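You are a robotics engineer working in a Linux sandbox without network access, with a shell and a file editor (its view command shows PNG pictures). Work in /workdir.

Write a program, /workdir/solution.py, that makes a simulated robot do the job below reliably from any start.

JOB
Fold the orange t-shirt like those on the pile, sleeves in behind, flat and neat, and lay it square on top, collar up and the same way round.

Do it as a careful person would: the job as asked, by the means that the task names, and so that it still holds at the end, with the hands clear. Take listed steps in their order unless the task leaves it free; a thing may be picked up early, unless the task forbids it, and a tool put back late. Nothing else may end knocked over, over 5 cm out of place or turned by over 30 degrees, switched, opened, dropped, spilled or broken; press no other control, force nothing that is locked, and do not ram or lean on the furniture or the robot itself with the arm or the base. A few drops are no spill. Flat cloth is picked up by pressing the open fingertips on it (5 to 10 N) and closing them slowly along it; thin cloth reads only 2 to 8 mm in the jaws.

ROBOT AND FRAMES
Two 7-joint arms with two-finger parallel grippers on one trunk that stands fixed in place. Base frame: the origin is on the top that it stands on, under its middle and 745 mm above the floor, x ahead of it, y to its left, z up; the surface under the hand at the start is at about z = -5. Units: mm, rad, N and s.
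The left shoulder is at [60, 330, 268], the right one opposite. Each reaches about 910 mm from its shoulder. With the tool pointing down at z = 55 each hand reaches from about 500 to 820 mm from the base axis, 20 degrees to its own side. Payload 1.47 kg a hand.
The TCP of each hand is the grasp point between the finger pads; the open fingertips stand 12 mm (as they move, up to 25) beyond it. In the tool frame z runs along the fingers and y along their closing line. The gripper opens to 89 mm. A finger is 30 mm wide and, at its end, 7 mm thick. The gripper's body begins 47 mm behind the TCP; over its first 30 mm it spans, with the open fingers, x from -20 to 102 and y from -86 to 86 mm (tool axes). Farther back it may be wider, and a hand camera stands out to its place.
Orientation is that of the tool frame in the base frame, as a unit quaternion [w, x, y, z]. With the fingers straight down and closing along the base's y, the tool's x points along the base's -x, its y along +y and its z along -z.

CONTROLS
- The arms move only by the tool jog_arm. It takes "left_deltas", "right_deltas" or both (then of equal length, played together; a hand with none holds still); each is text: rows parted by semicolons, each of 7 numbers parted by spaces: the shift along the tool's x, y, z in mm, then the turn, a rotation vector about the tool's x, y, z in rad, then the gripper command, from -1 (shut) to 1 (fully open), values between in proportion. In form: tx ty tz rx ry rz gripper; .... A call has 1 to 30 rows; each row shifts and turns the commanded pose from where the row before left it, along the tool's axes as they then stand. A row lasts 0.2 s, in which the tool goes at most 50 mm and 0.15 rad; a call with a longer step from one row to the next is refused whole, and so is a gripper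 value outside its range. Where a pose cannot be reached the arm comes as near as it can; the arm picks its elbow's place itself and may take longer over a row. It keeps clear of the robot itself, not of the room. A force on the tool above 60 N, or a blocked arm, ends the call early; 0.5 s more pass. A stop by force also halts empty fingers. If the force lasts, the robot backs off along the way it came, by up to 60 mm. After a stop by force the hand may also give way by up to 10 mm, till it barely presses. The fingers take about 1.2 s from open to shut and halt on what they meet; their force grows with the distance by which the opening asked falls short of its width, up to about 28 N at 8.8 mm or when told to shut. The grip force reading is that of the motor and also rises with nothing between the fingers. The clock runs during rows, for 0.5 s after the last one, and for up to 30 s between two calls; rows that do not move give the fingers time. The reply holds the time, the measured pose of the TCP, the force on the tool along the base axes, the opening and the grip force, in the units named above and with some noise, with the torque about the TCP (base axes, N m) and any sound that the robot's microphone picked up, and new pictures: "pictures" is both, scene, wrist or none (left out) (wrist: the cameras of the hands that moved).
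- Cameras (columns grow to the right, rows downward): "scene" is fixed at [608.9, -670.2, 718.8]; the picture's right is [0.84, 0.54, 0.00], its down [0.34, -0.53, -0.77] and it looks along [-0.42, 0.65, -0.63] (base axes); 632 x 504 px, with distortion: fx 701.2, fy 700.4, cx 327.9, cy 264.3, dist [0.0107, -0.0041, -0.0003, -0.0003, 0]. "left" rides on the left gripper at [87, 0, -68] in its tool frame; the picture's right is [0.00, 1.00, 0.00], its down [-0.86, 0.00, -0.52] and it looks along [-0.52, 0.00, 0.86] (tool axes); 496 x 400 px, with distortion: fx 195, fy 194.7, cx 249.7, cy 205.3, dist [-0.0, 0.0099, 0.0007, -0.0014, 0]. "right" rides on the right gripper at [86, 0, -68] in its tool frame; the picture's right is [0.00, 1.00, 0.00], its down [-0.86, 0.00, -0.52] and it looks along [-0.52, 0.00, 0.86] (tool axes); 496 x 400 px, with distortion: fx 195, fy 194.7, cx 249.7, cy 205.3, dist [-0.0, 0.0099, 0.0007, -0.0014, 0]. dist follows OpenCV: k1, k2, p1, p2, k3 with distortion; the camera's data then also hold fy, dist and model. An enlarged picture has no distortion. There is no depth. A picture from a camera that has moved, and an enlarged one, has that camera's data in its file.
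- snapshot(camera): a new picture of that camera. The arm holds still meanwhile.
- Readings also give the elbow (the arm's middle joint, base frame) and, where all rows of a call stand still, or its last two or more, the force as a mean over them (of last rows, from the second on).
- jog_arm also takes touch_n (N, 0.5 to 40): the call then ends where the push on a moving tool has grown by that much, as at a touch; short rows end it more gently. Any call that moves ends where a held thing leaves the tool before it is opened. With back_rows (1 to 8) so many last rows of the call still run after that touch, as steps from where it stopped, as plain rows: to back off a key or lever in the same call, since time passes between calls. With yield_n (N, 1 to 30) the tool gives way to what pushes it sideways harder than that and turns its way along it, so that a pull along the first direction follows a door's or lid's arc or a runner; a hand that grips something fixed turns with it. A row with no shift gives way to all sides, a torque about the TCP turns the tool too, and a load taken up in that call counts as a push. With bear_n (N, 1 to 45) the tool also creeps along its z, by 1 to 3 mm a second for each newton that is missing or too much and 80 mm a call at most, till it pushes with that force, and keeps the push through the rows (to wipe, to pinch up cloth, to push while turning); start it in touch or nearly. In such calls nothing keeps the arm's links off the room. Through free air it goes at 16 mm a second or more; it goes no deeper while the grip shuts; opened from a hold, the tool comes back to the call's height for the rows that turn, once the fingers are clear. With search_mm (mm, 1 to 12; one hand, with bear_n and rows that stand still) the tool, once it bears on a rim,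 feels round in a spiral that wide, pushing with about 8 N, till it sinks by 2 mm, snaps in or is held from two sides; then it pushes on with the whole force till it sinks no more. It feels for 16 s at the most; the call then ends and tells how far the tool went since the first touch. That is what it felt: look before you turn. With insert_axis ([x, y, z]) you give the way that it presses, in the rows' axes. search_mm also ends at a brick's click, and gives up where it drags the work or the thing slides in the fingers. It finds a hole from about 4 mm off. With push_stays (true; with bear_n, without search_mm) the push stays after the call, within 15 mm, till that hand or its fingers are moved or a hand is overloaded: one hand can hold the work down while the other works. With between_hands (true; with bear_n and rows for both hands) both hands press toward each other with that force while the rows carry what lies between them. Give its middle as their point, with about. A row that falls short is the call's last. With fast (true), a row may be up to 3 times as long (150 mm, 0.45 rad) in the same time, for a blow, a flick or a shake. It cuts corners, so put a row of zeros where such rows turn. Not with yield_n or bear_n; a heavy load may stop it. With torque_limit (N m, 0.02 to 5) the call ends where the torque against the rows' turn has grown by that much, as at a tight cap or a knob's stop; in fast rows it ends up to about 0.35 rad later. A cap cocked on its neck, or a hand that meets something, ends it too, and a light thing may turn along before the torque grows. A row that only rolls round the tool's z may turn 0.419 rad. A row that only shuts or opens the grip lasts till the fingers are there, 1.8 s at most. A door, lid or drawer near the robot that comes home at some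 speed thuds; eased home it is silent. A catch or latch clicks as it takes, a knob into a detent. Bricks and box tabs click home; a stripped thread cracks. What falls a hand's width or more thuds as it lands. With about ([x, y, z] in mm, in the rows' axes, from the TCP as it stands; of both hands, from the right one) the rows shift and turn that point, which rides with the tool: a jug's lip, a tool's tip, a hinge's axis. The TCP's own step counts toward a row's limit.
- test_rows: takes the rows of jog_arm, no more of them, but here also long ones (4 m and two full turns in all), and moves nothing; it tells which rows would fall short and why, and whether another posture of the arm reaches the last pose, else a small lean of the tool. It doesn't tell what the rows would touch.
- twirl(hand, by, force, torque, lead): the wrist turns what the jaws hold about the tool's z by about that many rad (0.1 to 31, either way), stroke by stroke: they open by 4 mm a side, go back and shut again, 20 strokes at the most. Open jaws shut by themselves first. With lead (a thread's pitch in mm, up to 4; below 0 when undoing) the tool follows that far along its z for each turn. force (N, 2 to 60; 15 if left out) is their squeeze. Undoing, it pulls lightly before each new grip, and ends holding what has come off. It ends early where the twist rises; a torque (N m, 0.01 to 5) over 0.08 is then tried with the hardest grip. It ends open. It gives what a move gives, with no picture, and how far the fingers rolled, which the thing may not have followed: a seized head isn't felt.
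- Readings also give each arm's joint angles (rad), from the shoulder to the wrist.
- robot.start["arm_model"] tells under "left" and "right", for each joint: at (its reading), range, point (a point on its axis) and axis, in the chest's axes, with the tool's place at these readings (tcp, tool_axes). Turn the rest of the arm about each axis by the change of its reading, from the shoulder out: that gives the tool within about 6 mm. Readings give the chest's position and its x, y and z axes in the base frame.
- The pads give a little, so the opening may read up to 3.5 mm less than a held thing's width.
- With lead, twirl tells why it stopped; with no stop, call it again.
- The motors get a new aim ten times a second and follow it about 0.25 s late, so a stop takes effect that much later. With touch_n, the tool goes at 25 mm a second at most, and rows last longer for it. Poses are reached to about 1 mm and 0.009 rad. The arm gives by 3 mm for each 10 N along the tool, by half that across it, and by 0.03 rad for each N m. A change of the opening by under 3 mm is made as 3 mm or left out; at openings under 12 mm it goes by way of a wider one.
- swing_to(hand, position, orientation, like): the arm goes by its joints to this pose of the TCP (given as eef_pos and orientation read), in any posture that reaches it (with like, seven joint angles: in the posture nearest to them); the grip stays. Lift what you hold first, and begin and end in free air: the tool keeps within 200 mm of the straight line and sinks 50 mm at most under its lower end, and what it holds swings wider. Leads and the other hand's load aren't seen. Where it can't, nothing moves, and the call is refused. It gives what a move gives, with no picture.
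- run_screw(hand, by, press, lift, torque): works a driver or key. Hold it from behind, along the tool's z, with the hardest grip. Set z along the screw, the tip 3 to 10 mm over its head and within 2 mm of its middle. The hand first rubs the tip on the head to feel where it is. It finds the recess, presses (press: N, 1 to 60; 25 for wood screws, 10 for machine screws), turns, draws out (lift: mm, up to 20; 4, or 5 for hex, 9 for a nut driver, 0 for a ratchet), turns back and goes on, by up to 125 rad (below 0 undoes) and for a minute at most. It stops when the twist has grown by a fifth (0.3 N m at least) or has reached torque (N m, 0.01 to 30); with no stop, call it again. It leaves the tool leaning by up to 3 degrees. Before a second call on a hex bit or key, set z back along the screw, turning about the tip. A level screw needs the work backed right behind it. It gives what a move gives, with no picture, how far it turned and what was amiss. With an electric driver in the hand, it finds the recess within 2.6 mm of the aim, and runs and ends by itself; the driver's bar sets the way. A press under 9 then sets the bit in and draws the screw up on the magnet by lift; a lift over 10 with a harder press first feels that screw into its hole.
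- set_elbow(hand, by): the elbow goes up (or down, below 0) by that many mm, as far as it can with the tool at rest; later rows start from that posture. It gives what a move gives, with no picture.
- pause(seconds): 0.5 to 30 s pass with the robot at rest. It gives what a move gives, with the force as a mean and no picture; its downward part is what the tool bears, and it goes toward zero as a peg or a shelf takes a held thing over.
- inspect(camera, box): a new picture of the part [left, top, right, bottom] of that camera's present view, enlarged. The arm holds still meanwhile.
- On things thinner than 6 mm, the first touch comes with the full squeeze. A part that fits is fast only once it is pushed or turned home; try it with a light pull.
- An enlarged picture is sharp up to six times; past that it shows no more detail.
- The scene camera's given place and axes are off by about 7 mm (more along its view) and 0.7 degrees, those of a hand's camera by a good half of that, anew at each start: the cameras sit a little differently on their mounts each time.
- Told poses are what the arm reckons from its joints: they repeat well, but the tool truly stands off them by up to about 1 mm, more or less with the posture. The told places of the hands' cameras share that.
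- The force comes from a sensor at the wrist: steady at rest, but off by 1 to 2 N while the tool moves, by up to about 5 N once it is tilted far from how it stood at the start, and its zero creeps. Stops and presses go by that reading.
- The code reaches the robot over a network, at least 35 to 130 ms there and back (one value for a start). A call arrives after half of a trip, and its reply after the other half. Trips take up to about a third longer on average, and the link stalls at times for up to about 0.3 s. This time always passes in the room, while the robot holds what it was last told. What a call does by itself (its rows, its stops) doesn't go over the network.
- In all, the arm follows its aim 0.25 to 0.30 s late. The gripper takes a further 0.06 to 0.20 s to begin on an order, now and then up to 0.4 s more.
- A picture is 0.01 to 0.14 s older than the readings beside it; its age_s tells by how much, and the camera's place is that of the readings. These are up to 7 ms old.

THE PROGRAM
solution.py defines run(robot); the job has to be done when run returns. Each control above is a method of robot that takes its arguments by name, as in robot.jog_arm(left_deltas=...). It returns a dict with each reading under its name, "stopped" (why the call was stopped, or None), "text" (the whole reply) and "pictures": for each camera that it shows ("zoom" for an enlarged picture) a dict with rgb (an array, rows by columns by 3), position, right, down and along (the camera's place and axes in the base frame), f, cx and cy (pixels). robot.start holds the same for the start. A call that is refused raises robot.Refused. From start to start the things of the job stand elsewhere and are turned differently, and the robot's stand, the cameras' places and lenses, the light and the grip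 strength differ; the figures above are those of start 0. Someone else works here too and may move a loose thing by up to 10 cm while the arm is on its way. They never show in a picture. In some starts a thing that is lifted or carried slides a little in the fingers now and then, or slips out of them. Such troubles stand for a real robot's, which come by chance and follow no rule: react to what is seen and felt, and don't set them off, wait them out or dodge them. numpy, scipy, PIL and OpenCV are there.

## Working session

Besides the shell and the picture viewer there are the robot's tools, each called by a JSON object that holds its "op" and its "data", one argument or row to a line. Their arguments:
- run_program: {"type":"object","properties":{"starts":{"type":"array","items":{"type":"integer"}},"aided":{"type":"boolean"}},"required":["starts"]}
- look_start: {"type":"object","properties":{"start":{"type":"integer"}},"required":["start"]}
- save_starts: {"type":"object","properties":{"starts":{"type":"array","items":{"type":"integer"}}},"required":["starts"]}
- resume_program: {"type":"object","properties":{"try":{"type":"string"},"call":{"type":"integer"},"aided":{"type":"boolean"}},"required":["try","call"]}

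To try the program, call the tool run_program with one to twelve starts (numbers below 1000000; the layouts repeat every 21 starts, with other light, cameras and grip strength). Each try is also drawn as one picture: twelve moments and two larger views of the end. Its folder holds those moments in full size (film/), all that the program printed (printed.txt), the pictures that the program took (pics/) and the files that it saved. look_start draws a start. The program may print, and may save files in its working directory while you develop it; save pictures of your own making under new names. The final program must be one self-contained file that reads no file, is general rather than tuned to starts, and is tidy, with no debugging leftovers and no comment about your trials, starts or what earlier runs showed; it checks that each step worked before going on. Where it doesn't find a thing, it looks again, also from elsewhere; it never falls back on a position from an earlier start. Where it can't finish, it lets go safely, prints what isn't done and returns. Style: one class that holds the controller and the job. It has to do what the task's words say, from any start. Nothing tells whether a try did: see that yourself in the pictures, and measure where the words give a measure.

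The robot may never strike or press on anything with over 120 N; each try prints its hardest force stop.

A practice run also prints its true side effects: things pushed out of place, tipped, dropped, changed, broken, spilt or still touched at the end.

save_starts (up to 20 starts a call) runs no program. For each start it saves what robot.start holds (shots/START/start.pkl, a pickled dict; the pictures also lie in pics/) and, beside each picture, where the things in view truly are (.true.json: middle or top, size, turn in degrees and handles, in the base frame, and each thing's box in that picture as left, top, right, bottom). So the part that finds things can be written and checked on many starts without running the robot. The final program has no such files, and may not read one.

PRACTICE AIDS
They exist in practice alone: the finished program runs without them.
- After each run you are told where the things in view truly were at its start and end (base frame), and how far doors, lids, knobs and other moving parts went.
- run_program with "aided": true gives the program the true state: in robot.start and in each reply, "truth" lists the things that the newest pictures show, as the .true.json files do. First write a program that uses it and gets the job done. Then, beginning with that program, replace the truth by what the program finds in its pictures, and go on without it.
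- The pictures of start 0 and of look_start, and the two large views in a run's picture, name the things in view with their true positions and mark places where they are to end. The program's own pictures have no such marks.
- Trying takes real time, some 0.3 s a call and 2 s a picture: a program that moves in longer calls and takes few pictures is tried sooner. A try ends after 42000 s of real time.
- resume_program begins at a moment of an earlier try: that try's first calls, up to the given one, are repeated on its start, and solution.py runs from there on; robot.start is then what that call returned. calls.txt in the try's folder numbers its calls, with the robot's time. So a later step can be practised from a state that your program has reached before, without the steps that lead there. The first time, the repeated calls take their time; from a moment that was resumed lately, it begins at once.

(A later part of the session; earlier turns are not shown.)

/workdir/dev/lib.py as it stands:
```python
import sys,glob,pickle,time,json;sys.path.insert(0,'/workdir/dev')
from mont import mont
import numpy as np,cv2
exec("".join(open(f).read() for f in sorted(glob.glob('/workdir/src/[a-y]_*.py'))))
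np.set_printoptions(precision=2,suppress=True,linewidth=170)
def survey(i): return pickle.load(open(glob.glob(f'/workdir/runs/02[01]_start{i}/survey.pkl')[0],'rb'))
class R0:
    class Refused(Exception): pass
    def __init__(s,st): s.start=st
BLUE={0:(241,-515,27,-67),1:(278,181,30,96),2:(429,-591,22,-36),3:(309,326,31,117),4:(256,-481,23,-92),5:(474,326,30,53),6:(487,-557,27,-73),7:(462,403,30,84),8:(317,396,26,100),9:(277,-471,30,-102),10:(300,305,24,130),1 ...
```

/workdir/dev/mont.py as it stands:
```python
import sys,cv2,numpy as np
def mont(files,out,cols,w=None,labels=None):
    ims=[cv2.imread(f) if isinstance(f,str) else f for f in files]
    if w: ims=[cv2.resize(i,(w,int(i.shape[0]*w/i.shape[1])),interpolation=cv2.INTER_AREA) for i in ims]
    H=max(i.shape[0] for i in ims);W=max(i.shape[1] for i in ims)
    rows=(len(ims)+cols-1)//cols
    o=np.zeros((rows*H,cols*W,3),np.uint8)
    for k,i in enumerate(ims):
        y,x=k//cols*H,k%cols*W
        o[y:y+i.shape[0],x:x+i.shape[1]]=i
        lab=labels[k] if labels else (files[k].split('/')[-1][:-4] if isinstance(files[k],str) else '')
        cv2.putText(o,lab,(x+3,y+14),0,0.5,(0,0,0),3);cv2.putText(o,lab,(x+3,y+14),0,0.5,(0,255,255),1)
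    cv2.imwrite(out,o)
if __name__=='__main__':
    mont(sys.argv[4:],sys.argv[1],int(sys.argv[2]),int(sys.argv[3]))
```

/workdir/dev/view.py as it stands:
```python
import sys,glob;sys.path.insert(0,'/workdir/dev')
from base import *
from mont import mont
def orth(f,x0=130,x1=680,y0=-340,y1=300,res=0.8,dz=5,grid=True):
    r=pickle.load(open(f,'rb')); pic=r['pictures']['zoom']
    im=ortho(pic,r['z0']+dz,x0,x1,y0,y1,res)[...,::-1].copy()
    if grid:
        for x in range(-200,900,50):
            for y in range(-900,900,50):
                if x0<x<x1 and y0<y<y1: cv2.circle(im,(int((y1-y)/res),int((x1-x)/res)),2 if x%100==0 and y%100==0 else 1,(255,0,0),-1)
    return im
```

View /workdir/dev/m.png

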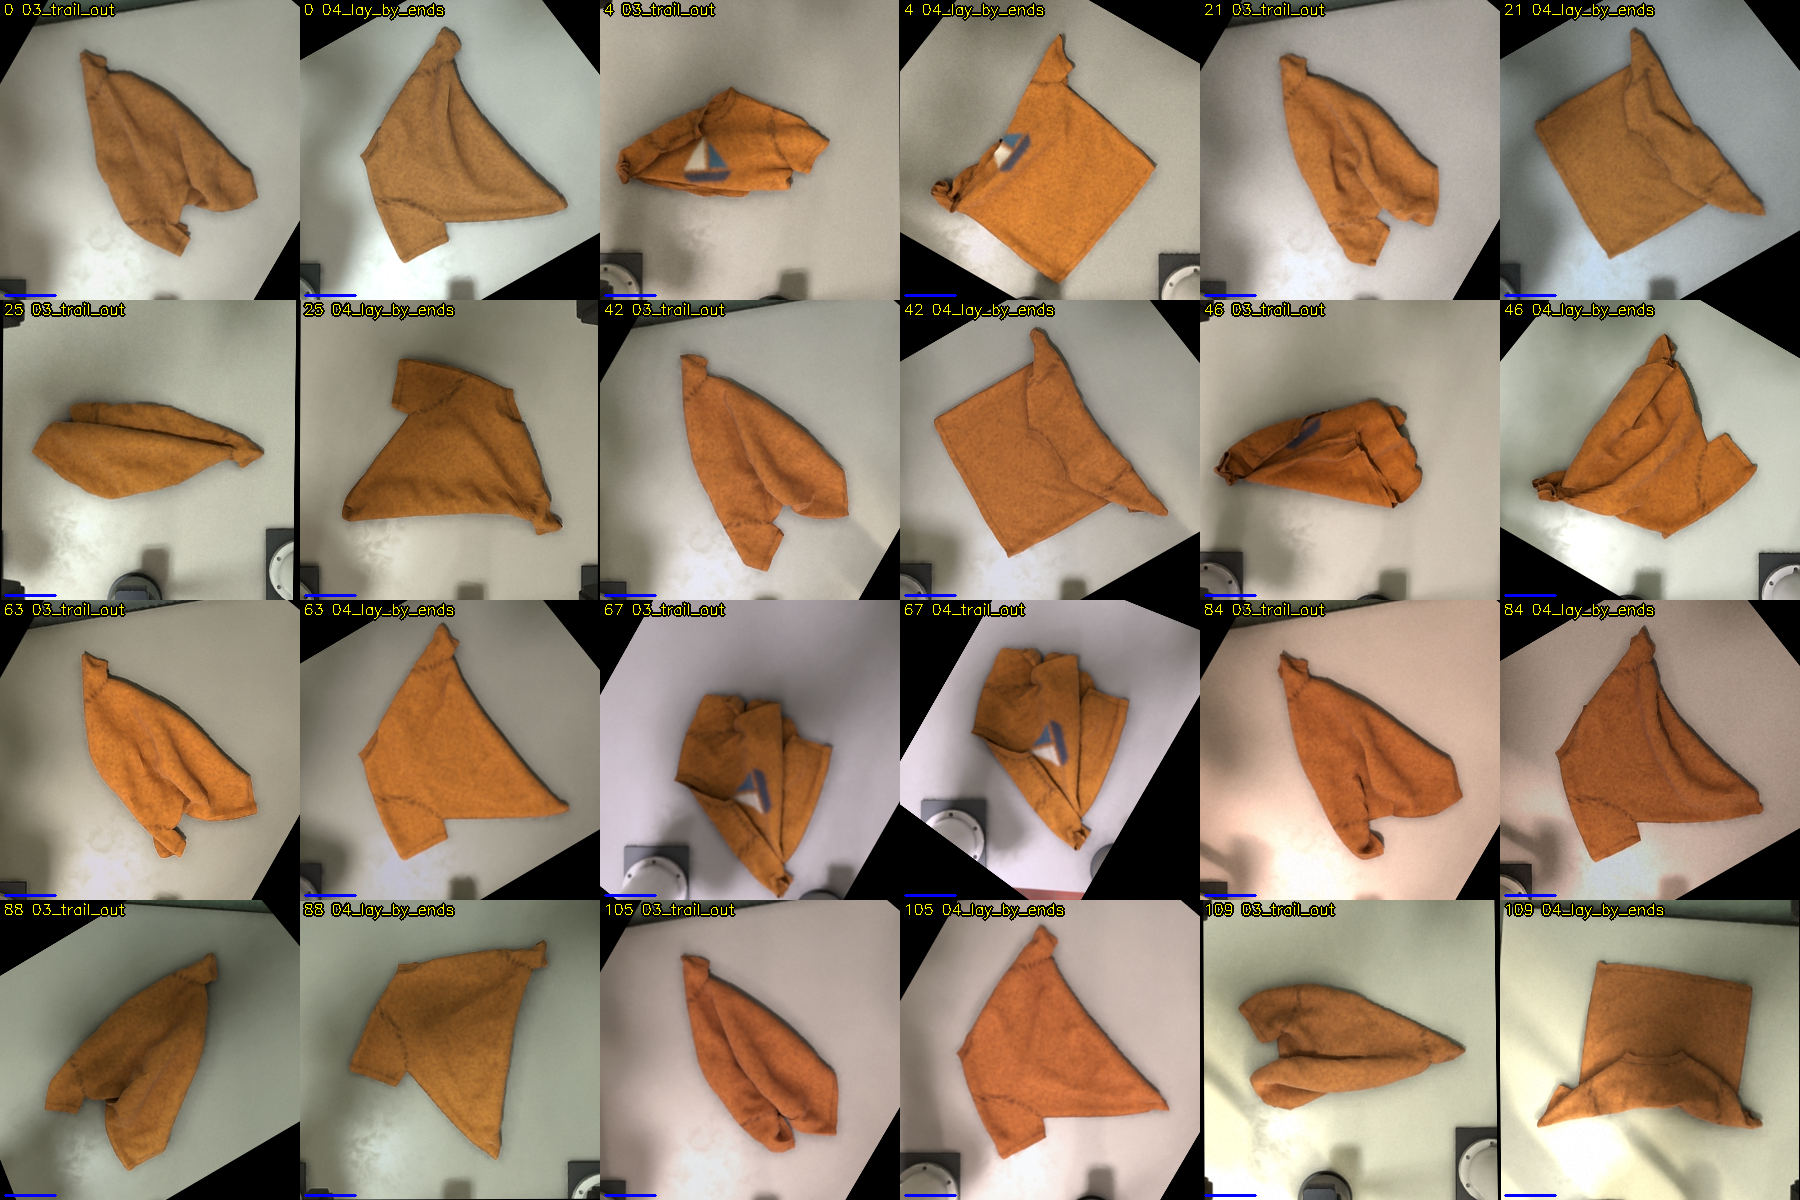

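```bash
cd /workdir && python3 dev/show.py '023_*/*shake_out,023_*/*fold_,023_*/*stack,023_*/09_see_pile' 6 320; cat runs/023_start21/log.txt | cut -c1-210 | tail -45
```

```text
#29 [890s t=None] HOLD room=36 left:[414.0, 225.0] yaw=-2.6 tilt=0.30 right:[168.0, 91.0] yaw=0.5 tilt=0.50
#30 [892s t=92.5]   move<travel<approach  415 226 120 o=30.4 F=-0 0 0 j3=-0.3 j5=-0.1 j7=-2.3 | 169 91 120 o=30.4 F=-0 -0 0 j3=0.6 j5=-0.0 j7=0.8
#31 [910s t=94.5]   move<take_hold<take_hold  414 226 24 o=30.4 F=-0 0 1 j3=-0.3 j5=0.1 j7=-2.4 | 167 91 23 o=30.4 F=0 -1 1 j3=0.5 j5=-0.3 j7=1.0
#32 [947s t=96.8]   move<take_hold<take_hold  416 224 23 o=2.4 F=1 -1 6 j3=-0.3 j5=0.1 j7=-2.4 | 168 93 22 o=1.9 F=0 -1 6 j3=0.5 j5=-0.3 j7=1.1
#33 [1012s t=101.8]   move<shake_out<spread  384 196 476 o=2.4 F=-0 0 -0 j3=-0.2 j5=-0.1 j7=-2.1 | 162 32 477 o=1.9 F=0 -0 -0 j3=0.5 j5=0.1 j7=0.5
#34 [1040s t=104.3]   move<shake_out<spread  384 196 480 o=2.4 F=-0 0 -0 j3=-0.2 j5=-0.1 j7=-2.1 | 157 32 480 o=1.9 F=-0 -0 -0 j3=0.6 j5=0.1 j7=0.5
#35 [1094s t=111.0]   move<shake_out<spread  613 -124 103 o=25.6 F=-0 0 0 j3=-0.1 j5=0.0 j7=-1.8 | 396 -296 98 o=25.9 F=-0 -1 0 j3=-0.4 j5=0.4 j7=-1.0
#36 [1097s t=114.9]   move<travel<approach  246 138 439 o=88.3 F=-0 0 0 j3=-0.1 j5=-0.0 j7=-1.5 | 310 -67 488 o=88.8 F=-0 -1 0 j3=0.3 j5=0.1 j7=0.1
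#37 [1098s t=116.1]   straighten<look<look  247 137 439 o=88.3 F=-0 0 0 j3=-0.1 j5=-0.0 j7=-1.5 | 310 -67 489 o=88.8 F=-0 -1 0 j3=0.1 j5=-0.1 j7=0.3
#38 [1099s t=None] LOOK 05_shake_out z=-5.2 own=[[623, -115, 10], [372, -293, 5], [114, -60, 1], [487, 190, 11]] neck=[265, 139, 7] open=0.96 top=23.0
#38 [1099s t=None] HOLD room=30 right:[363.0, -280.0] yaw=-1.0 tilt=0.55 left:[118.0, -72.0] yaw=-1.0 tilt=0.55
#39 [1101s t=119.8]   move<travel<approach  118 -72 118 o=19.9 F=-0 0 0 j3=0.8 j5=0.1 j7=0.4 | 363 -282 120 o=19.9 F=-0 -0 0 j3=-0.0 j5=-0.0 j7=1.2
#40 [1106s t=120.9]   move<take_hold<take_hold  119 -73 24 o=19.9 F=-0 0 1 j3=0.6 j5=-0.3 j7=0.7 | 362 -280 23 o=19.9 F=0 -0 1 j3=-0.0 j5=-0.0 j7=1.2
#41 [1128s t=123.1]   move<take_hold<take_hold  118 -72 22 o=1.6 F=1 0 6 j3=0.6 j5=-0.3 j7=0.7 | 366 -280 22 o=1.9 F=0 0 6 j3=-0.0 j5=-0.0 j7=1.1
#42 [1167s t=128.1]   move<fold_sides<do_job  381 103 98 o=23.6 F=-1 0 0 j3=0.3 j5=0.5 j7=-0.9 | 476 -204 95 o=24.0 F=-0 0 -0 j3=0.0 j5=-0.1 j7=1.4
#43 [1169s t=130.9]   move<travel<approach  374 40 490 o=88.3 F=-0 -0 0 j3=0.4 j5=0.1 j7=-0.4 | 469 -211 440 o=88.8 F=0 -0 -0 j3=0.0 j5=0.0 j7=1.3
#44 [1170s t=132.3]   straighten<look<look  374 40 490 o=88.3 F=-0 0 0 j3=-0.0 j5=0.1 j7=-0.3 | 469 -211 440 o=88.8 F=-0 -1 0 j3=0.0 j5=0.0 j7=1.3
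#45 [1171s t=None] LOOK 06_fold_sides z=-5.2 own=[[627, -115, 8], [474, -222, 8], [347, 94, 8], [487, 190, 11]] neck=[267, 139, 6] open=0.75 top=23.0
#45 [1171s t=None] HOLD room=33 right:[617.0, -110.0] yaw=-1.0 tilt=0.55 left:[501.0, 189.0] yaw=-1.0 tilt=0.55
#46 [1173s t=135.8]   move<travel<approach  501 187 120 o=19.6 F=0 0 0 j3=-0.2 j5=0.0 j7=-0.7 | 617 -112 120 o=20.4 F=0 -0 0 j3=0.1 j5=-0.0 j7=1.4
#47 [1184s t=137.7]   move<take_hold<take_hold  501 189 25 o=19.6 F=-0 0 5 j3=-0.2 j5=0.1 j7=-0.8 | 617 -110 23 o=20.4 F=-0 -0 1 j3=0.1 j5=-0.0 j7=1.4
#48 [1265s t=144.1]   move<take_hold<take_hold  501 188 24 o=3.1 F=-0 -0 7 j3=-0.2 j5=0.2 j7=-0.8 | 618 -109 22 o=1.9 F=-1 -1 6 j3=0.0 j5=-0.0 j7=1.4
#49 [1304s t=149.8]   move<fold_sides<do_job  260 26 96 o=24.0 F=0 1 0 j3=0.2 j5=-0.7 j7=0.8 | 500 -191 97 o=24.0 F=-0 -1 0 j3=0.5 j5=0.6 j7=0.7
#50 [1306s t=152.7]   move<travel<approach  347 25 490 o=88.8 F=-0 -0 -0 j3=-0.2 j5=-0.0 j7=-0.2 | 509 -185 440 o=88.8 F=-0 -0 -0 j3=0.6 j5=-0.0 j7=1.3
#51 [1307s t=154.2]   straighten<look<look  347 25 490 o=88.8 F=-0 -0 0 j3=-0.2 j5=-0.0 j7=-0.2 | 508 -184 440 o=88.8 F=-0 -0 0 j3=0.0 j5=0.0 j7=1.3
#52 [1308s t=None] LOOK 07_fold_sides z=-5.2 own=[[527, -178, 13], [473, -223, 9], [329, 87, 8], [273, 45, 11]] neck=[242, 135, -2] open=0.57 top=23.0
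#52 [1308s t=None] HOLD room=14 right:[200.0, 78.0] yaw=0.7 tilt=0.43 left:[312.0, 162.0] yaw=0.7 tilt=0.43
#53 [1312s t=161.3]   move<travel<approach  314 164 119 o=49.9 F=0 0 0 j3=-0.2 j5=0.1 j7=1.1 | 200 77 120 o=49.6 F=-0 -0 0 j3=0.5 j5=-0.1 j7=0.7
#54 [1317s t=162.5]   move<take_hold<take_hold  316 164 24 o=49.9 F=0 -0 4 j3=-0.2 j5=0.3 j7=0.9 | 198 75 23 o=49.9 F=0 0 5 j3=0.4 j5=-0.5 j7=1.0
#55 [1397s t=168.8]   move<take_hold<take_hold  317 164 25 o=2.9 F=1 -1 7 j3=-0.2 j5=0.3 j7=0.9 | 197 76 26 o=3.6 F=0 -2 7 j3=0.4 j5=-0.5 j7=1.0
#56 [1456s t=175.2]   move<fold_in_half<do_job  562 -160 105 o=24.4 F=-0 0 0 j3=-0.0 j5=0.1 j7=1.3 | 452 -260 106 o=23.6 F=-0 -1 0 j3=-0.4 j5=0.5 j7=-1.0
#57 [1471s t=180.6]   move<travel<approach  248 137 440 o=88.8 F=0 0 0 j3=-0.0 j5=-0.0 j7=1.5 | 376 -178 490 o=88.8 F=-0 -0 0 j3=-0.0 j5=-0.0 j7=-0.1
#58 [1471s t=None] LOOK 08_fold_in_half z=-5.2 own=[[521, -151, 3], [446, -219, 5], [437, -183, 0], [507, -116, 4]] neck=[518, -217, -3] open=0.33 top=29.0
#59 [1474s t=184.2]   move<travel<approach  248 136 440 o=88.8 F=0 0 0 j3=-0.0 j5=-0.0 j7=1.5 | 184 -548 488 o=88.8 F=-0 -0 0 j3=-0.6 j5=-0.4 j7=-0.7
#60 [1475s t=186.9]   straighten<look<look  248 136 440 o=88.8 F=0 0 0 j3=-0.0 j5=-0.0 j7=1.5 | 184 -548 488 o=88.8 F=-0 -1 0 j3=-0.4 j5=0.1 j7=-1.5
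#61 [1476s t=None] LOOK 09_see_pile z=-5.2 own=[[521, -151, 3], [446, -219, 5], [437, -183, 0], [507, -116, 4]] neck=[518, -217, -3] open=0.33 top=29.0
#61 [1476s t=None] HOLD room=50 right:[522.0, -65.0] yaw=2.3 tilt=0.40
#62 [1480s t=192.3]   move<travel<approach  248 137 440 o=88.8 F=0 0 0 j3=-0.0 j5=-0.0 j7=1.5 | 525 -67 122 o=55.6 F=-0 -0 0 j3=0.6 j5=-0.3 j7=-1.5
#63 [1485s t=193.5]   move<take_hold<take_hold  248 137 440 o=88.8 F=0 0 0 j3=-0.0 j5=-0.0 j7=1.5 | 522 -65 27 o=55.9 F=-1 -1 3 j3=0.6 j5=-0.5 j7=-1.4
#64 [1527s t=195.9]   move<take_hold<take_hold  248 137 440 o=88.8 F=0 0 0 j3=-0.0 j5=-0.0 j7=1.5 | 522 -63 29 o=4.8 F=0 0 6 j3=0.6 j5=-0.5 j7=-1.4
#65 [1630s t=203.2]   move<stack<do_job  248 137 440 o=88.8 F=0 0 0 j3=-0.0 j5=-0.0 j7=1.5 | 393 -643 37 o=4.3 F=-0 -0 1 j3=-0.2 j5=0.1 j7=-0.1
#66 [1716s t=210.4]   move<stack<do_job  248 137 440 o=88.8 F=0 0 0 j3=-0.0 j5=-0.0 j7=1.5 | 211 -442 74 o=43.9 F=-1 0 2 j3=-0.4 j5=-0.3 j7=2.5
#67 [1726s t=211.9]   move<stack<do_job  248 137 440 o=88.8 F=0 0 0 j3=-0.0 j5=-0.0 j7=1.5 | 205 -426 144 o=43.9 F=-0 -0 0 j3=-0.2 j5=-0.3 j7=2.6
#68 [1729s t=215.4]   move<travel<approach  248 137 440 o=88.8 F=0 0 0 j3=-0.0 j5=-0.0 j7=1.5 | 273 -452 490 o=88.8 F=0 -0 0 j3=-0.2 j5=-0.3 j7=1.9
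#69 [1730s t=None] LOOK 10_stack z=-5.2 own=[[290, -485, 49], [337, -564, 29], [299, -560, 35], [248, -483, 60]] neck=[337, -479, 38] open=0.29 top=77.0
```

View /workdir/dev/m.png

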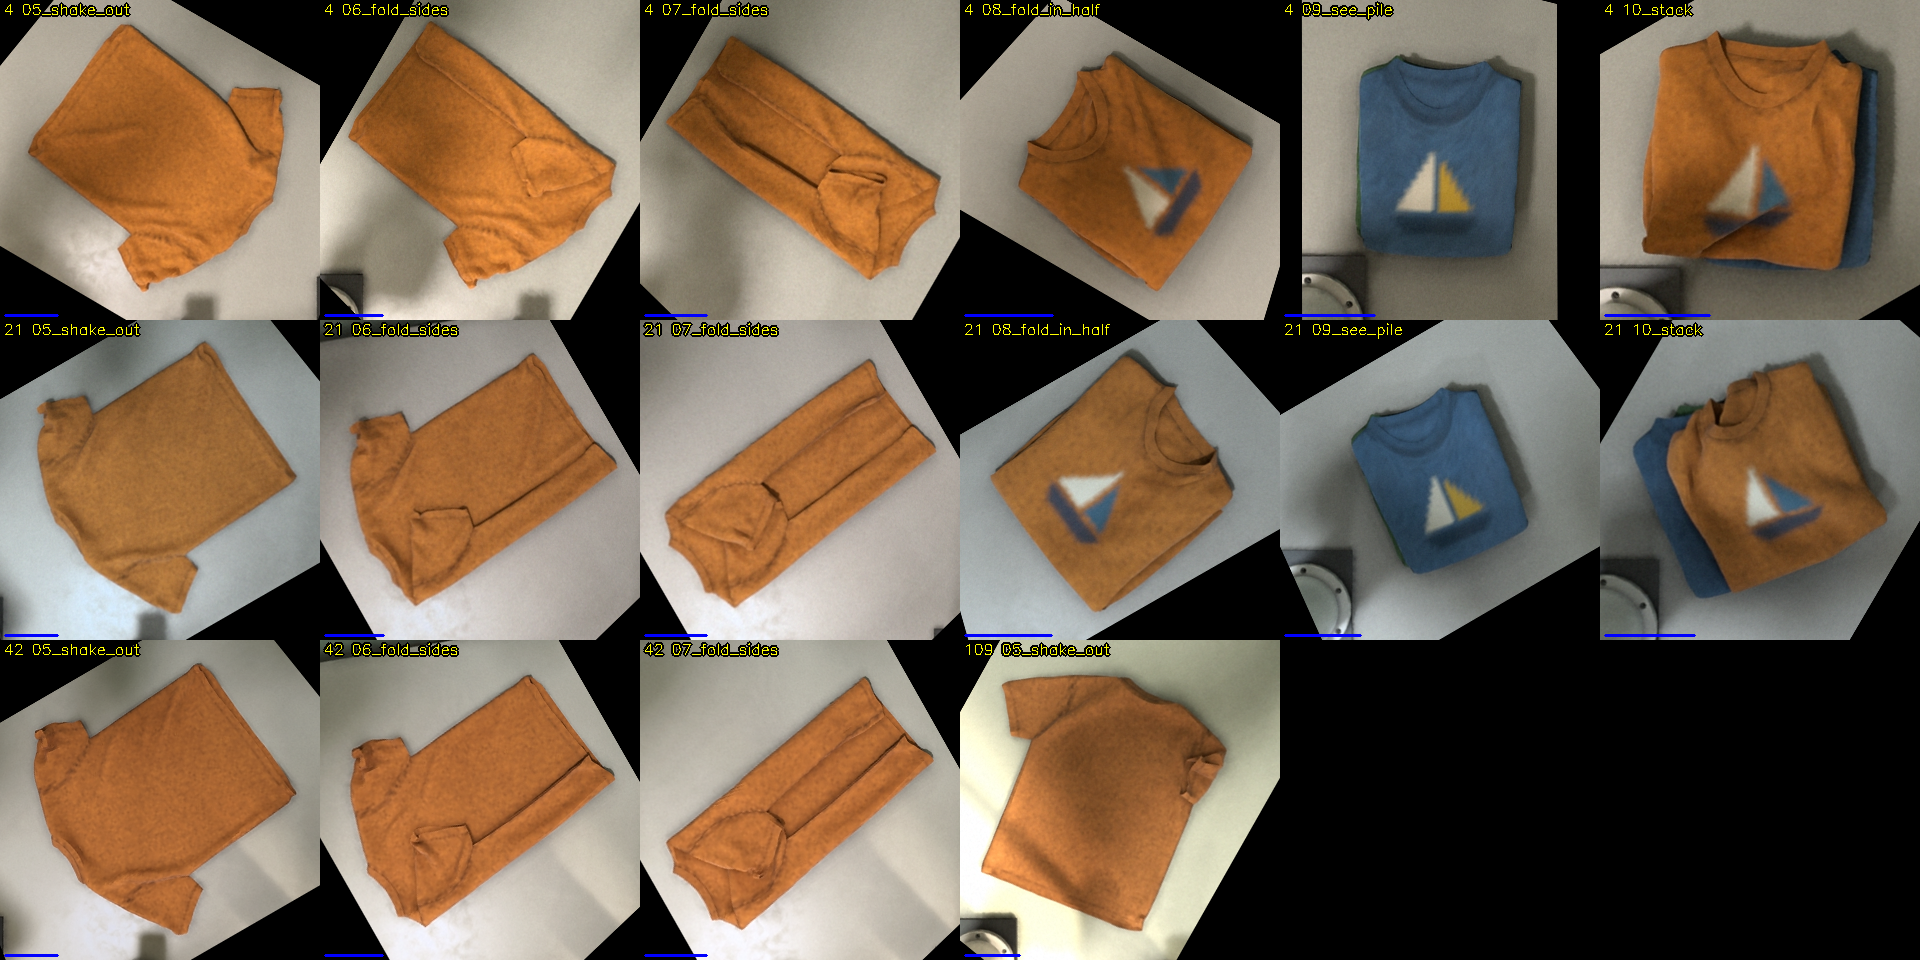

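View /workdir/runs/023_start4/film.png

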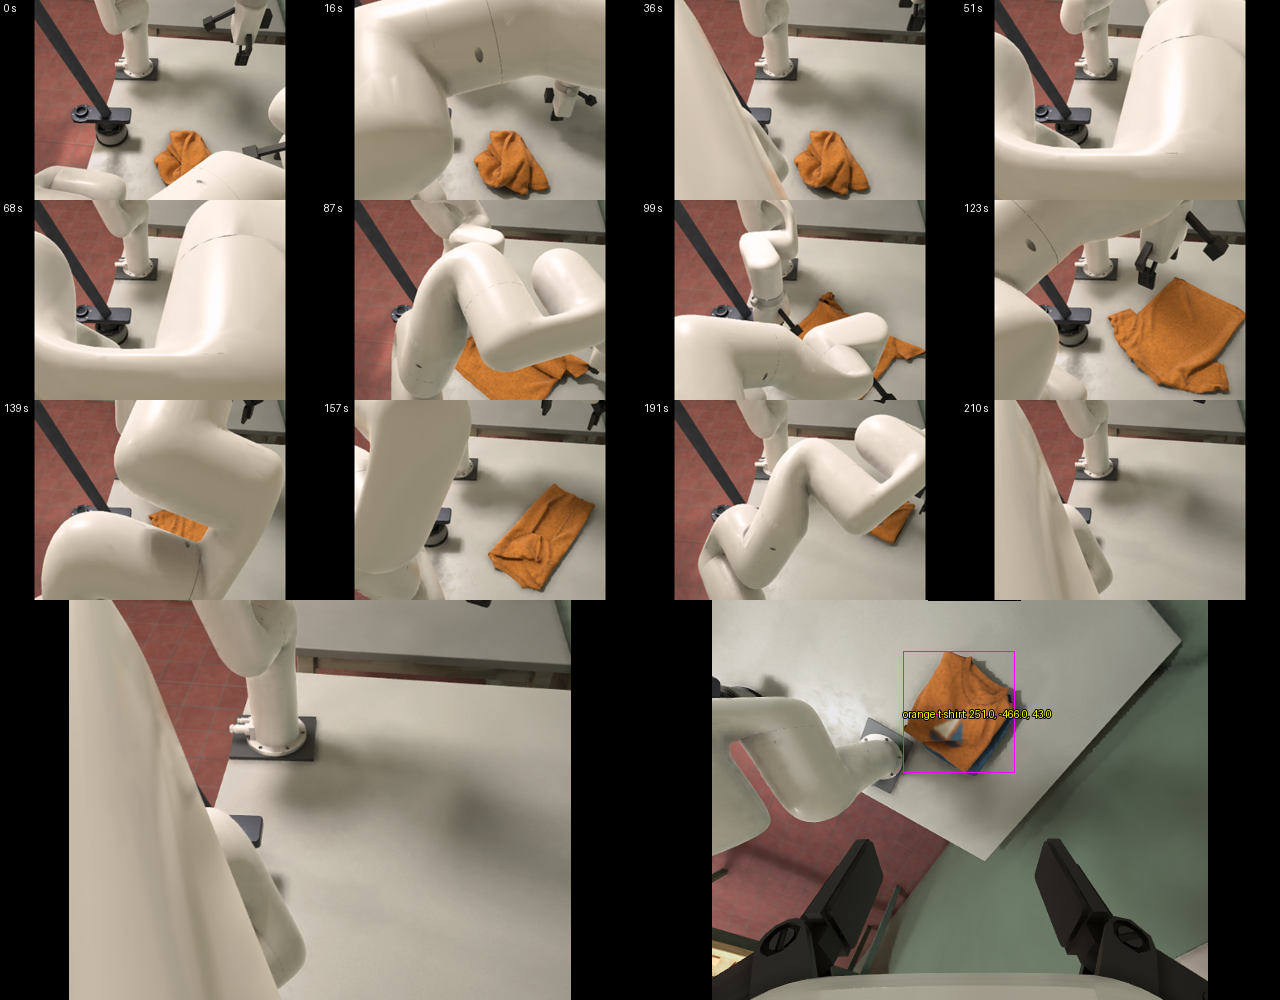

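```bash
cd /workdir && OMP_NUM_THREADS=1 python3 dev/plan.py; tail -12 runs/023_start4/log.txt | cut -c1-200; tail -22 runs/023_start42/log.txt | cut -c1-260 | head -7; ls runs/023_start21/film
```

```text
0 clear 63 [36, 25, 29, 13] up [24, 36] [26, 'left'] slide 66 6.0
1 clear 2 [5, 15, -10, -15] up [0, 4] [24, 'right'] slide 56 3.9
2 clear 72 [-5, 9, 9, 6] up [17, -5] [57, 'left'] slide 69 7.0
3 clear 8 [2, -21, -28, -22] up [-8, -28] [-10, 'left'] slide 53 7.3
4 clear 63 [36, 36, 24, 13] up [36, 36] [57, 'left'] slide 60 5.9
5 clear 20 [-7, -7, -10, -39] up [-20, -7] [-21, 'right'] slide 36 8.0
6 clear 80 [5, 11, 16, -3] up [19, 5] [57, 'left'] slide 66 6.3
7 clear 32 [-26, -14, -27, -28] up [-8, -28] [57, 'left'] slide 4 7.4
8 clear 22 [1, -6, -8, -22] up [0, 0] [26, 'right'] slide 69 6.3
9 clear 63 [36, 35, 25, 13] up [24, 33] [37, 'left'] slide 69 5.7
10 clear 35 [-10, 2, 0, -16] up [-8, -6] [44, 'left'] slide 66 4.8
11 clear 23 [12, 16, 9, -1] up [2, 16] [15, 'right'] slide 69 6.6
12 clear -16 [-9, 15, -29, -24] up [-28, -28] [-2, 'left'] slide 69 6.2
13 clear 33 [0, 11, -8, -17] up [5, -1] [7, 'right'] slide 66 6.7
14 clear 18 [-11, -27, -20, -31] up [-16, -10] [26, 'right'] slide 4 4.7
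15 clear 34 [-16, -18, -28, -38] up [-12, -15] [55, 'left'] slide 66 4.6
16 clear 65 [16, 16, -1, 9] up [21, 16] [31, 'left'] slide 66 7.4
17 clear 37 [-7, 16, 16, -12] up [-8, -6] [57, 'left'] slide 69 7.9
18 clear 46 [1, 24, 16, 16] up [24, 1] [57, 'left'] slide 2 3.1
19 clear -16 [8, 15, -15, -22] up [-19, -6] [36, 'right'] slide 61 7.1
#64 [1450s t=None] LOOK 08_fold_in_half z=-8.5 own=[[472, 188, 1], [522, 150, 0], [496, 65, 1], [393, 108, 4]] neck=[520, 191, -6] open=0.29 top=31.0
#65 [1452s t=185.0]   move<travel<approach  388 166 436 o=88.7 F=0 0 0 j3=0.1 j5=0.0 j7=-0.1 | 253 -393 486 o=88.7 F=0 0 0 j3=-0.1 j5=-0.1 j7=1.4
#66 [1453s t=None] LOOK 09_see_pile z=-8.5 own=[[472, 188, 1], [522, 150, 0], [496, 65, 1], [393, 108, 4]] neck=[520, 191, -6] open=0.29 top=31.0
#66 [1453s t=None] HOLD room=60 right:[530.0, 56.0] yaw=1.0 tilt=0.40
#67 [1457s t=190.9]   move<travel<approach  388 167 437 o=88.7 F=0 -0 0 j3=0.1 j5=0.0 j7=-0.1 | 530 54 117 o=55.6 F=0 0 -0 j3=0.1 j5=-0.1 j7=-0.2
#68 [1462s t=192.1]   move<take_hold<take_hold  388 167 437 o=88.7 F=0 -0 0 j3=0.1 j5=0.0 j7=-0.1 | 531 56 24 o=56.0 F=-1 -1 4 j3=0.1 j5=-0.1 j7=-0.2
#69 [1496s t=194.7]   move<take_hold<take_hold  388 167 437 o=88.7 F=0 -0 -0 j3=0.1 j5=0.0 j7=-0.1 | 532 58 26 o=5.2 F=0 1 7 j3=0.1 j5=-0.1 j7=-0.2
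#70 [1604s t=202.0]   move<stack<do_job  388 167 437 o=88.7 F=0 -0 0 j3=0.1 j5=0.0 j7=-0.1 | 253 -512 83 o=4.9 F=0 1 -0 j3=-1.0 j5=-0.1 j7=-0.8
#71 [1626s t=204.6]   move<stack<do_job  388 167 437 o=88.7 F=0 -0 0 j3=0.1 j5=0.0 j7=-0.1 | 250 -580 143 o=43.6 F=0 0 -0 j3=-1.2 j5=-0.1 j7=-0.9
#72 [1629s t=208.0]   move<travel<approach  388 167 437 o=88.7 F=0 -0 0 j3=0.1 j5=0.0 j7=-0.1 | 188 -519 486 o=88.4 F=0 0 0 j3=-0.4 j5=-0.2 j7=-1.0
#73 [1630s t=209.7]   straighten<look<look  388 167 437 o=88.7 F=0 -0 0 j3=0.1 j5=0.0 j7=-0.1 | 188 -519 485 o=88.4 F=-0 0 -0 j3=-0.2 j5=0.1 j7=-1.4
#74 [1631s t=None] LOOK 10_stack z=-8.5 own=[[337, -433, 43], [331, -505, 45], [242, -526, 43], [227, -407, 36]] neck=[364, -486, 35] open=0.29 top=67.0
#55 [1308s t=167.3]   move<take_hold<take_hold  297 167 25 o=0.0 F=2 -1 7 j3=-0.1 j5=0.3 j7=1.0 | 183 73 25 o=2.0 F=-0 -0 7 j3=0.4 j5=-0.5 j7=1.0
#56 [1324s t=168.7]   move<take_hold<take_hold STOP stopped in row 1 (left hand): the held thing left the tool; the commanded pose is now the measured one 295 169 41 o=0.0 F=0 0 -0 j3=-0.1 j5=0.2 j7=1.0 | 183 74 26 o=2.0 F=-1 -0 3 j3=0.4 j5=-0.5 j7=1.0
#56 [1324s t=168.7] FAILED Traceback (most recent call last):
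  File "solution.py", line 1024, in run
    if "arm_model" in robot.start: s = Exp(tap); s.vary(n); s.do_job()
                                                            ~~~~~~~~^^
  File "solution.py", line 981, in do_job
00_0s.png
01_16s.png
02_32s.png
03_63s.png
04_74s.png
05_93s.png
06_111s.png
07_128s.png
08_144s.png
09_175s.png
10_203s.png
11_215s.png
```

View /workdir/dev/m.png

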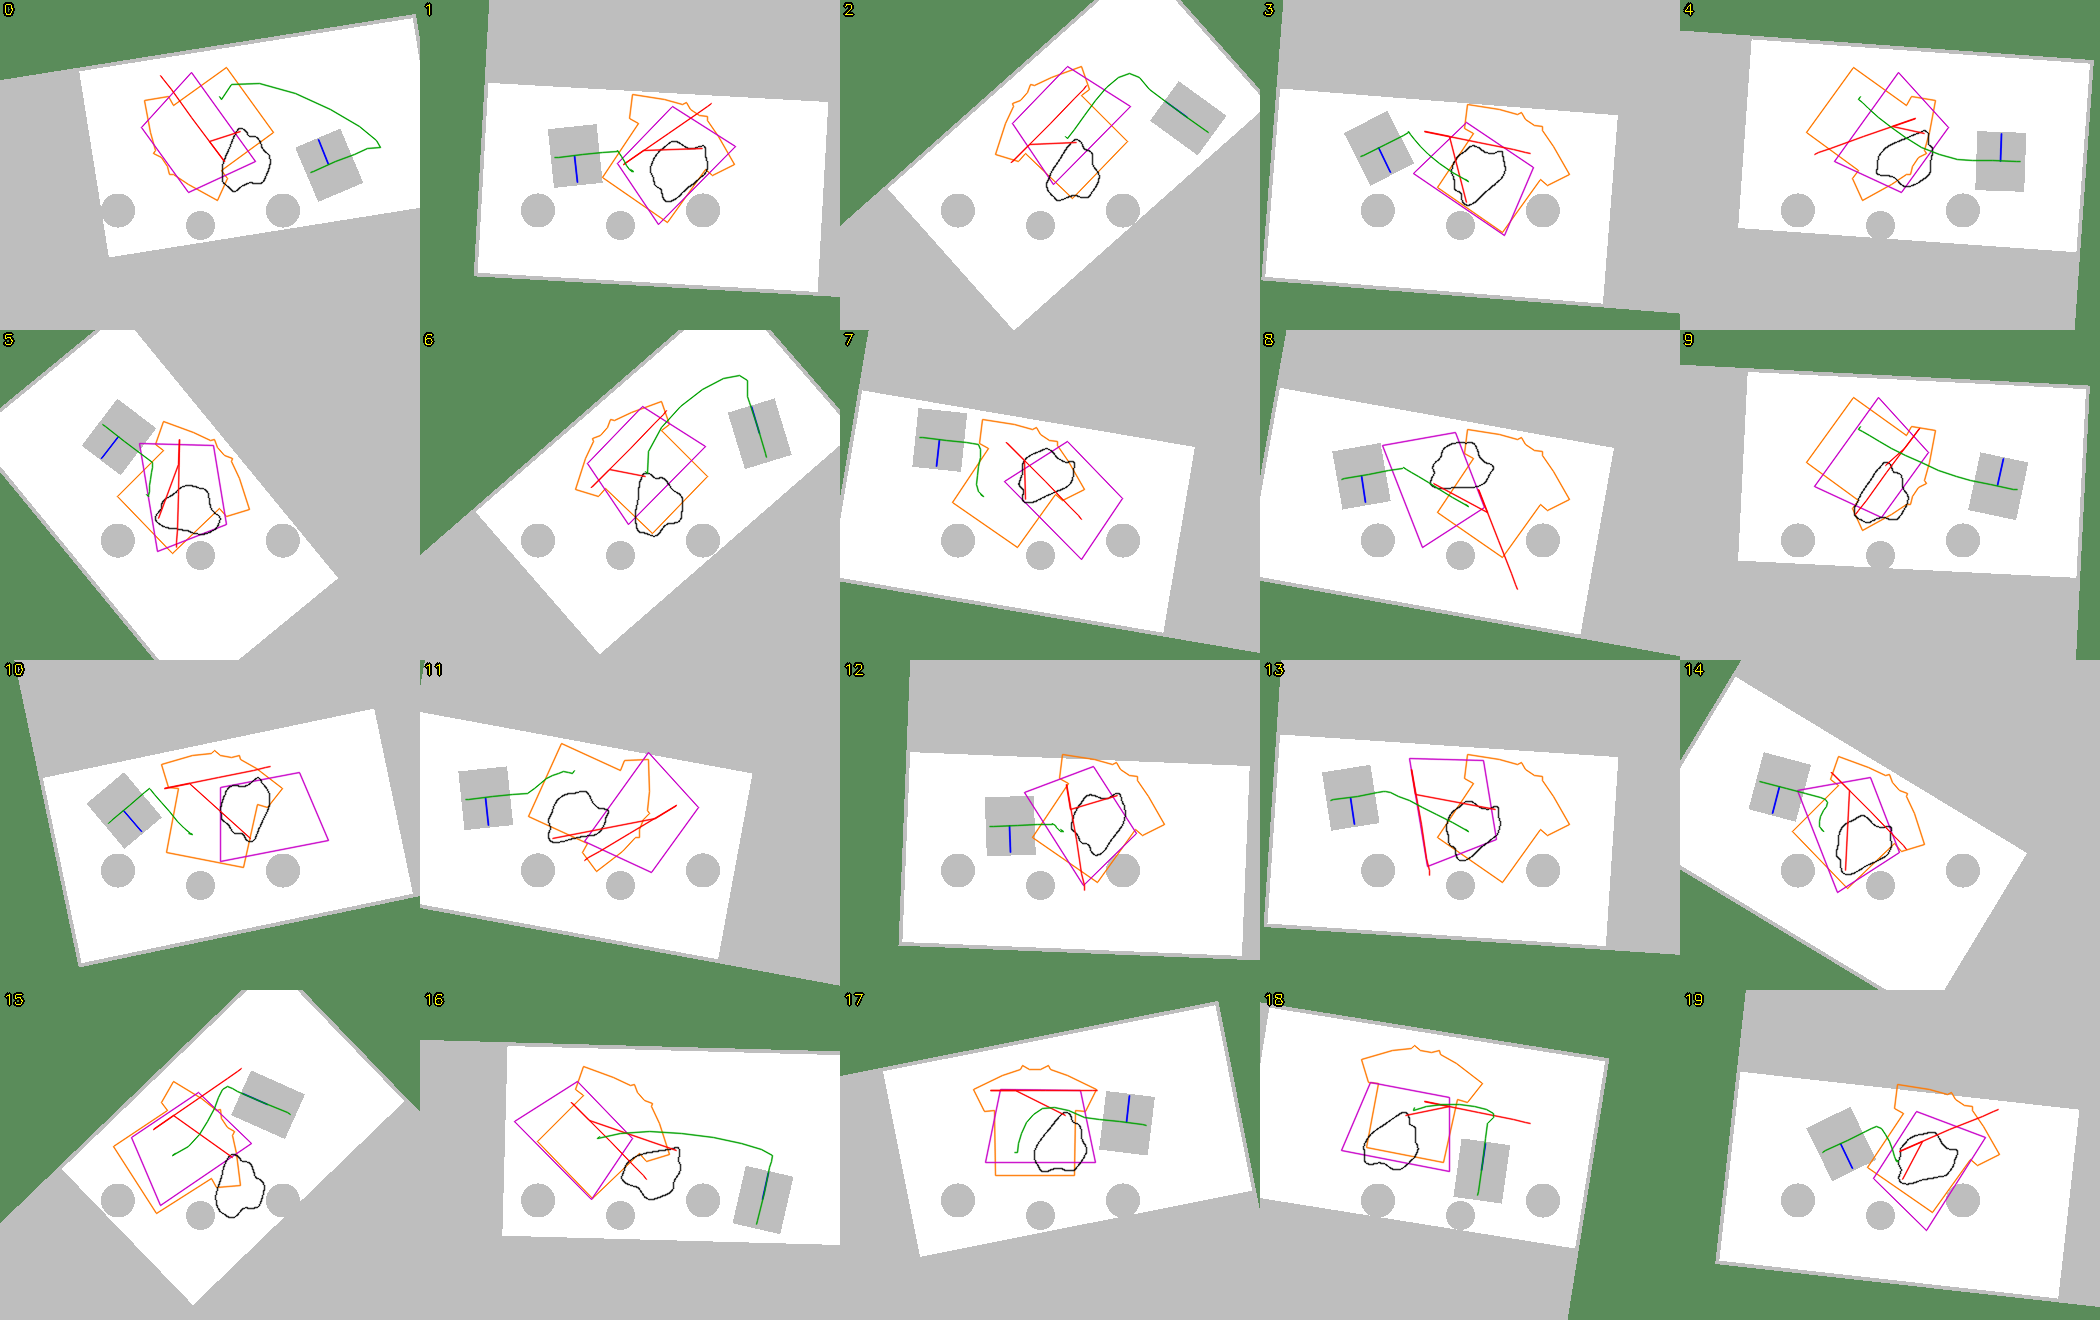

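```bash
cd /workdir && ls runs/019_start*/ | head -30; ls -d runs/01[4-9]*; sed -n '/^def run/,$p' $(ls -d runs/019_start* | head -1)/solution.py | head -70
```

```text
runs/019_start0/:
a_sleeves.pkl
b_flat0.pkl
b_flat1.pkl
b_flat2.pkl
calls.txt
film
film.png
hang0.pkl
hang1.pkl
hang2.pkl
laid.pkl
log.txt
pics
printed.txt
solution.py

runs/019_start16/:
a_sleeves.pkl
b_flat0.pkl
b_flat1.pkl
b_flat2.pkl
calls.txt
film
film.png
hang0.pkl
hang1.pkl
hang2.pkl
laid.pkl
log.txt
runs/014_start0
runs/015_start0
runs/016_start0
runs/017_start0
runs/018_start0
runs/019_start0
runs/019_start16
runs/019_start21
runs/019_start25
runs/019_start30
runs/019_start37
runs/019_start4
runs/019_start42
runs/019_start46
runs/019_start51
runs/019_start58
runs/019_start9
def run(robot):
    try: go(Core(robot),robot)
    except Abort: pass
def go(b,robot):
    fake=getattr(robot,"fake",lambda *a:0) if type(robot).__name__=="Mock" else (lambda *a:0)
    n=int(os.getcwd().split("start")[-1])
    k=[0,4,9,16,21,25,30,37,42,46,51,58].index(n)
    t=truth(robot.start); c=np.array(t["centre"]); b.z0=z0=t["own_corners"][3][2]-2
    g=np.array(t["corners"][2]); d=unit((c-g)[:2]); g[:2]+=d*12
    yaw=wrap(ang(d))
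    b.swing("left",W([380,300,330],yaw=-0.6,tilt=(0,0)))
    b.swing("right",W(g,100,yaw))
    b.pinch({"right":(g[:2],yaw)},op=32,low=6)
    r=b.move(right=[W(z=200),W([400,60,500]),W([400,160,420]),W([400,-60,130]),W([400,-230,50])],left=[W(),W([400,430,330]),W(),W(),W()]); b.log("laid")
    fake([[490,-247,0],[535,50,0],[400,197,1],[251,-238,6]],[300,-37,0])
    r=b.top("left",[400,90],"laid",park=False,half=260,H=400)
    own=np.array(truth(r)["own_corners"])
    p=own[2][:2]; d=unit(b.pose("right")[0][:2]-p)
    b.pinch({"left":(p+d*12,wrap(ang(d),-1.0))},op=32,low=3)
    r=b.move(left=[W(z=150),W([600,195,400],yaw=-1.57,tilt=(0,0))],right=[W(z=150),W([600,-195,400],yaw=1.57,tilt=(0,0))]); b.log("spread")
    r=b.move(**{h:[W([620,SIDE[h]*202,360]),W([370,SIDE[h]*202,45]),W([250,SIDE[h]*202,z0+14]),W(grip=40),W([270,SIDE[h]*222,130])] for h in HANDS})
    fake([[490,-247,0],[535,50,0],[233,197,1],[251,-238,6]],[300,-37,0])
    r=b.top("left",[400,0],"a_sleeves")
    for it in range(3):
        own=np.array(truth(r)["own_corners"])[:,:2]
        hem=dict(zip(("right","left"),sorted(own[:2],key=lambda p:p[1])))
        e=unit(hem["left"]-hem["right"]); nrm=np.array([e[1],-e[0]]); out=nrm*(1 if it==0 else -1)
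        P={h:hem[h]-out*2-e*SIDE[h]*17 for h in HANDS}
        for h in HANDS[::-1]:
            if abs(b.last[h+"_joint angles"][2] if h+"_joint angles" in b.last else 9)>0: b.swing(h,W([P[h][0],SIDE[h]*max(140,SIDE[h]*P[h][1])],150,ang(-e*SIDE[h]),(0,0),30))
        b.pinch({h:(P[h],ang(-e*SIDE[h])) for h in HANDS},op=30,low=2,force=7,tag="hem")
        w=np.linalg.norm(P["left"]-P["right"])/2
        lift=k%3; sh=[0,-200,60][lift] if it==0 else -300
        r=b.move(**{h:[W(P[h]+out*sh,450),W([560,SIDE[h]*(w-2),450],yaw=-SIDE[h]*1.57)] for h in HANDS},pictures="wrist"); b.save(f"hang{it}",r); b.log("hang")
        lay=(k//3+it)%4
        if lay==2: b.move(**{h:[W(z=520),W(z=440),W(z=520),W(z=440),W(z=520),W(z=450)] for h in HANDS},fast=True,step=140)
        Y=lambda h:SIDE[h]*(w-1)
        if lay==3:
            b.move(**{h:[W([400,Y(h),450]),W(),W([640,Y(h),430]),W([300,Y(h),70])] for h in HANDS},fast=True,step=135,turn=.4)
            b.move(**{h:[W([180,Y(h),z0+14],tilt=(.5,0))] for h in HANDS})
        elif lay==1: b.move(**{h:[W([650,Y(h),430]),W([640,Y(h),330]),W([360,Y(h),60]),W([180,Y(h),z0+14],tilt=(.5,0))] for h in HANDS})
        else: b.move(**{h:[W([650,Y(h),420]),W([300,Y(h),70]),W([180,Y(h),z0+14],tilt=(.5,0))] for h in HANDS})
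        b.move(**{h:[W(grip=26),W([165,Y(h),z0+22]),W(z=100),W([300,Y(h)*1.3,200],tilt=(0,0))] for h in HANDS})
        fake([[180,-152,0],[180,152,0],[480,245,1],[480,-245,6]],[580,0,0])
        r=b.top("left",[400,0],f"b_flat{it}")
```

```bash
cd /workdir && python3 - <<'EOF'
import sys;sys.path.insert(0,'dev')
from view import *
F=[f'runs/019_start{n}/laid.pkl' for n in [0,21,42,4,25,46,9,30,51,16,37,58]]
mont([orth(f,200,600,-280,320,2.0,grid=False) for f in F],'dev/m.png',6,labels=[f[9:16] for f in F])
EOF
```

```text
(no output)
```

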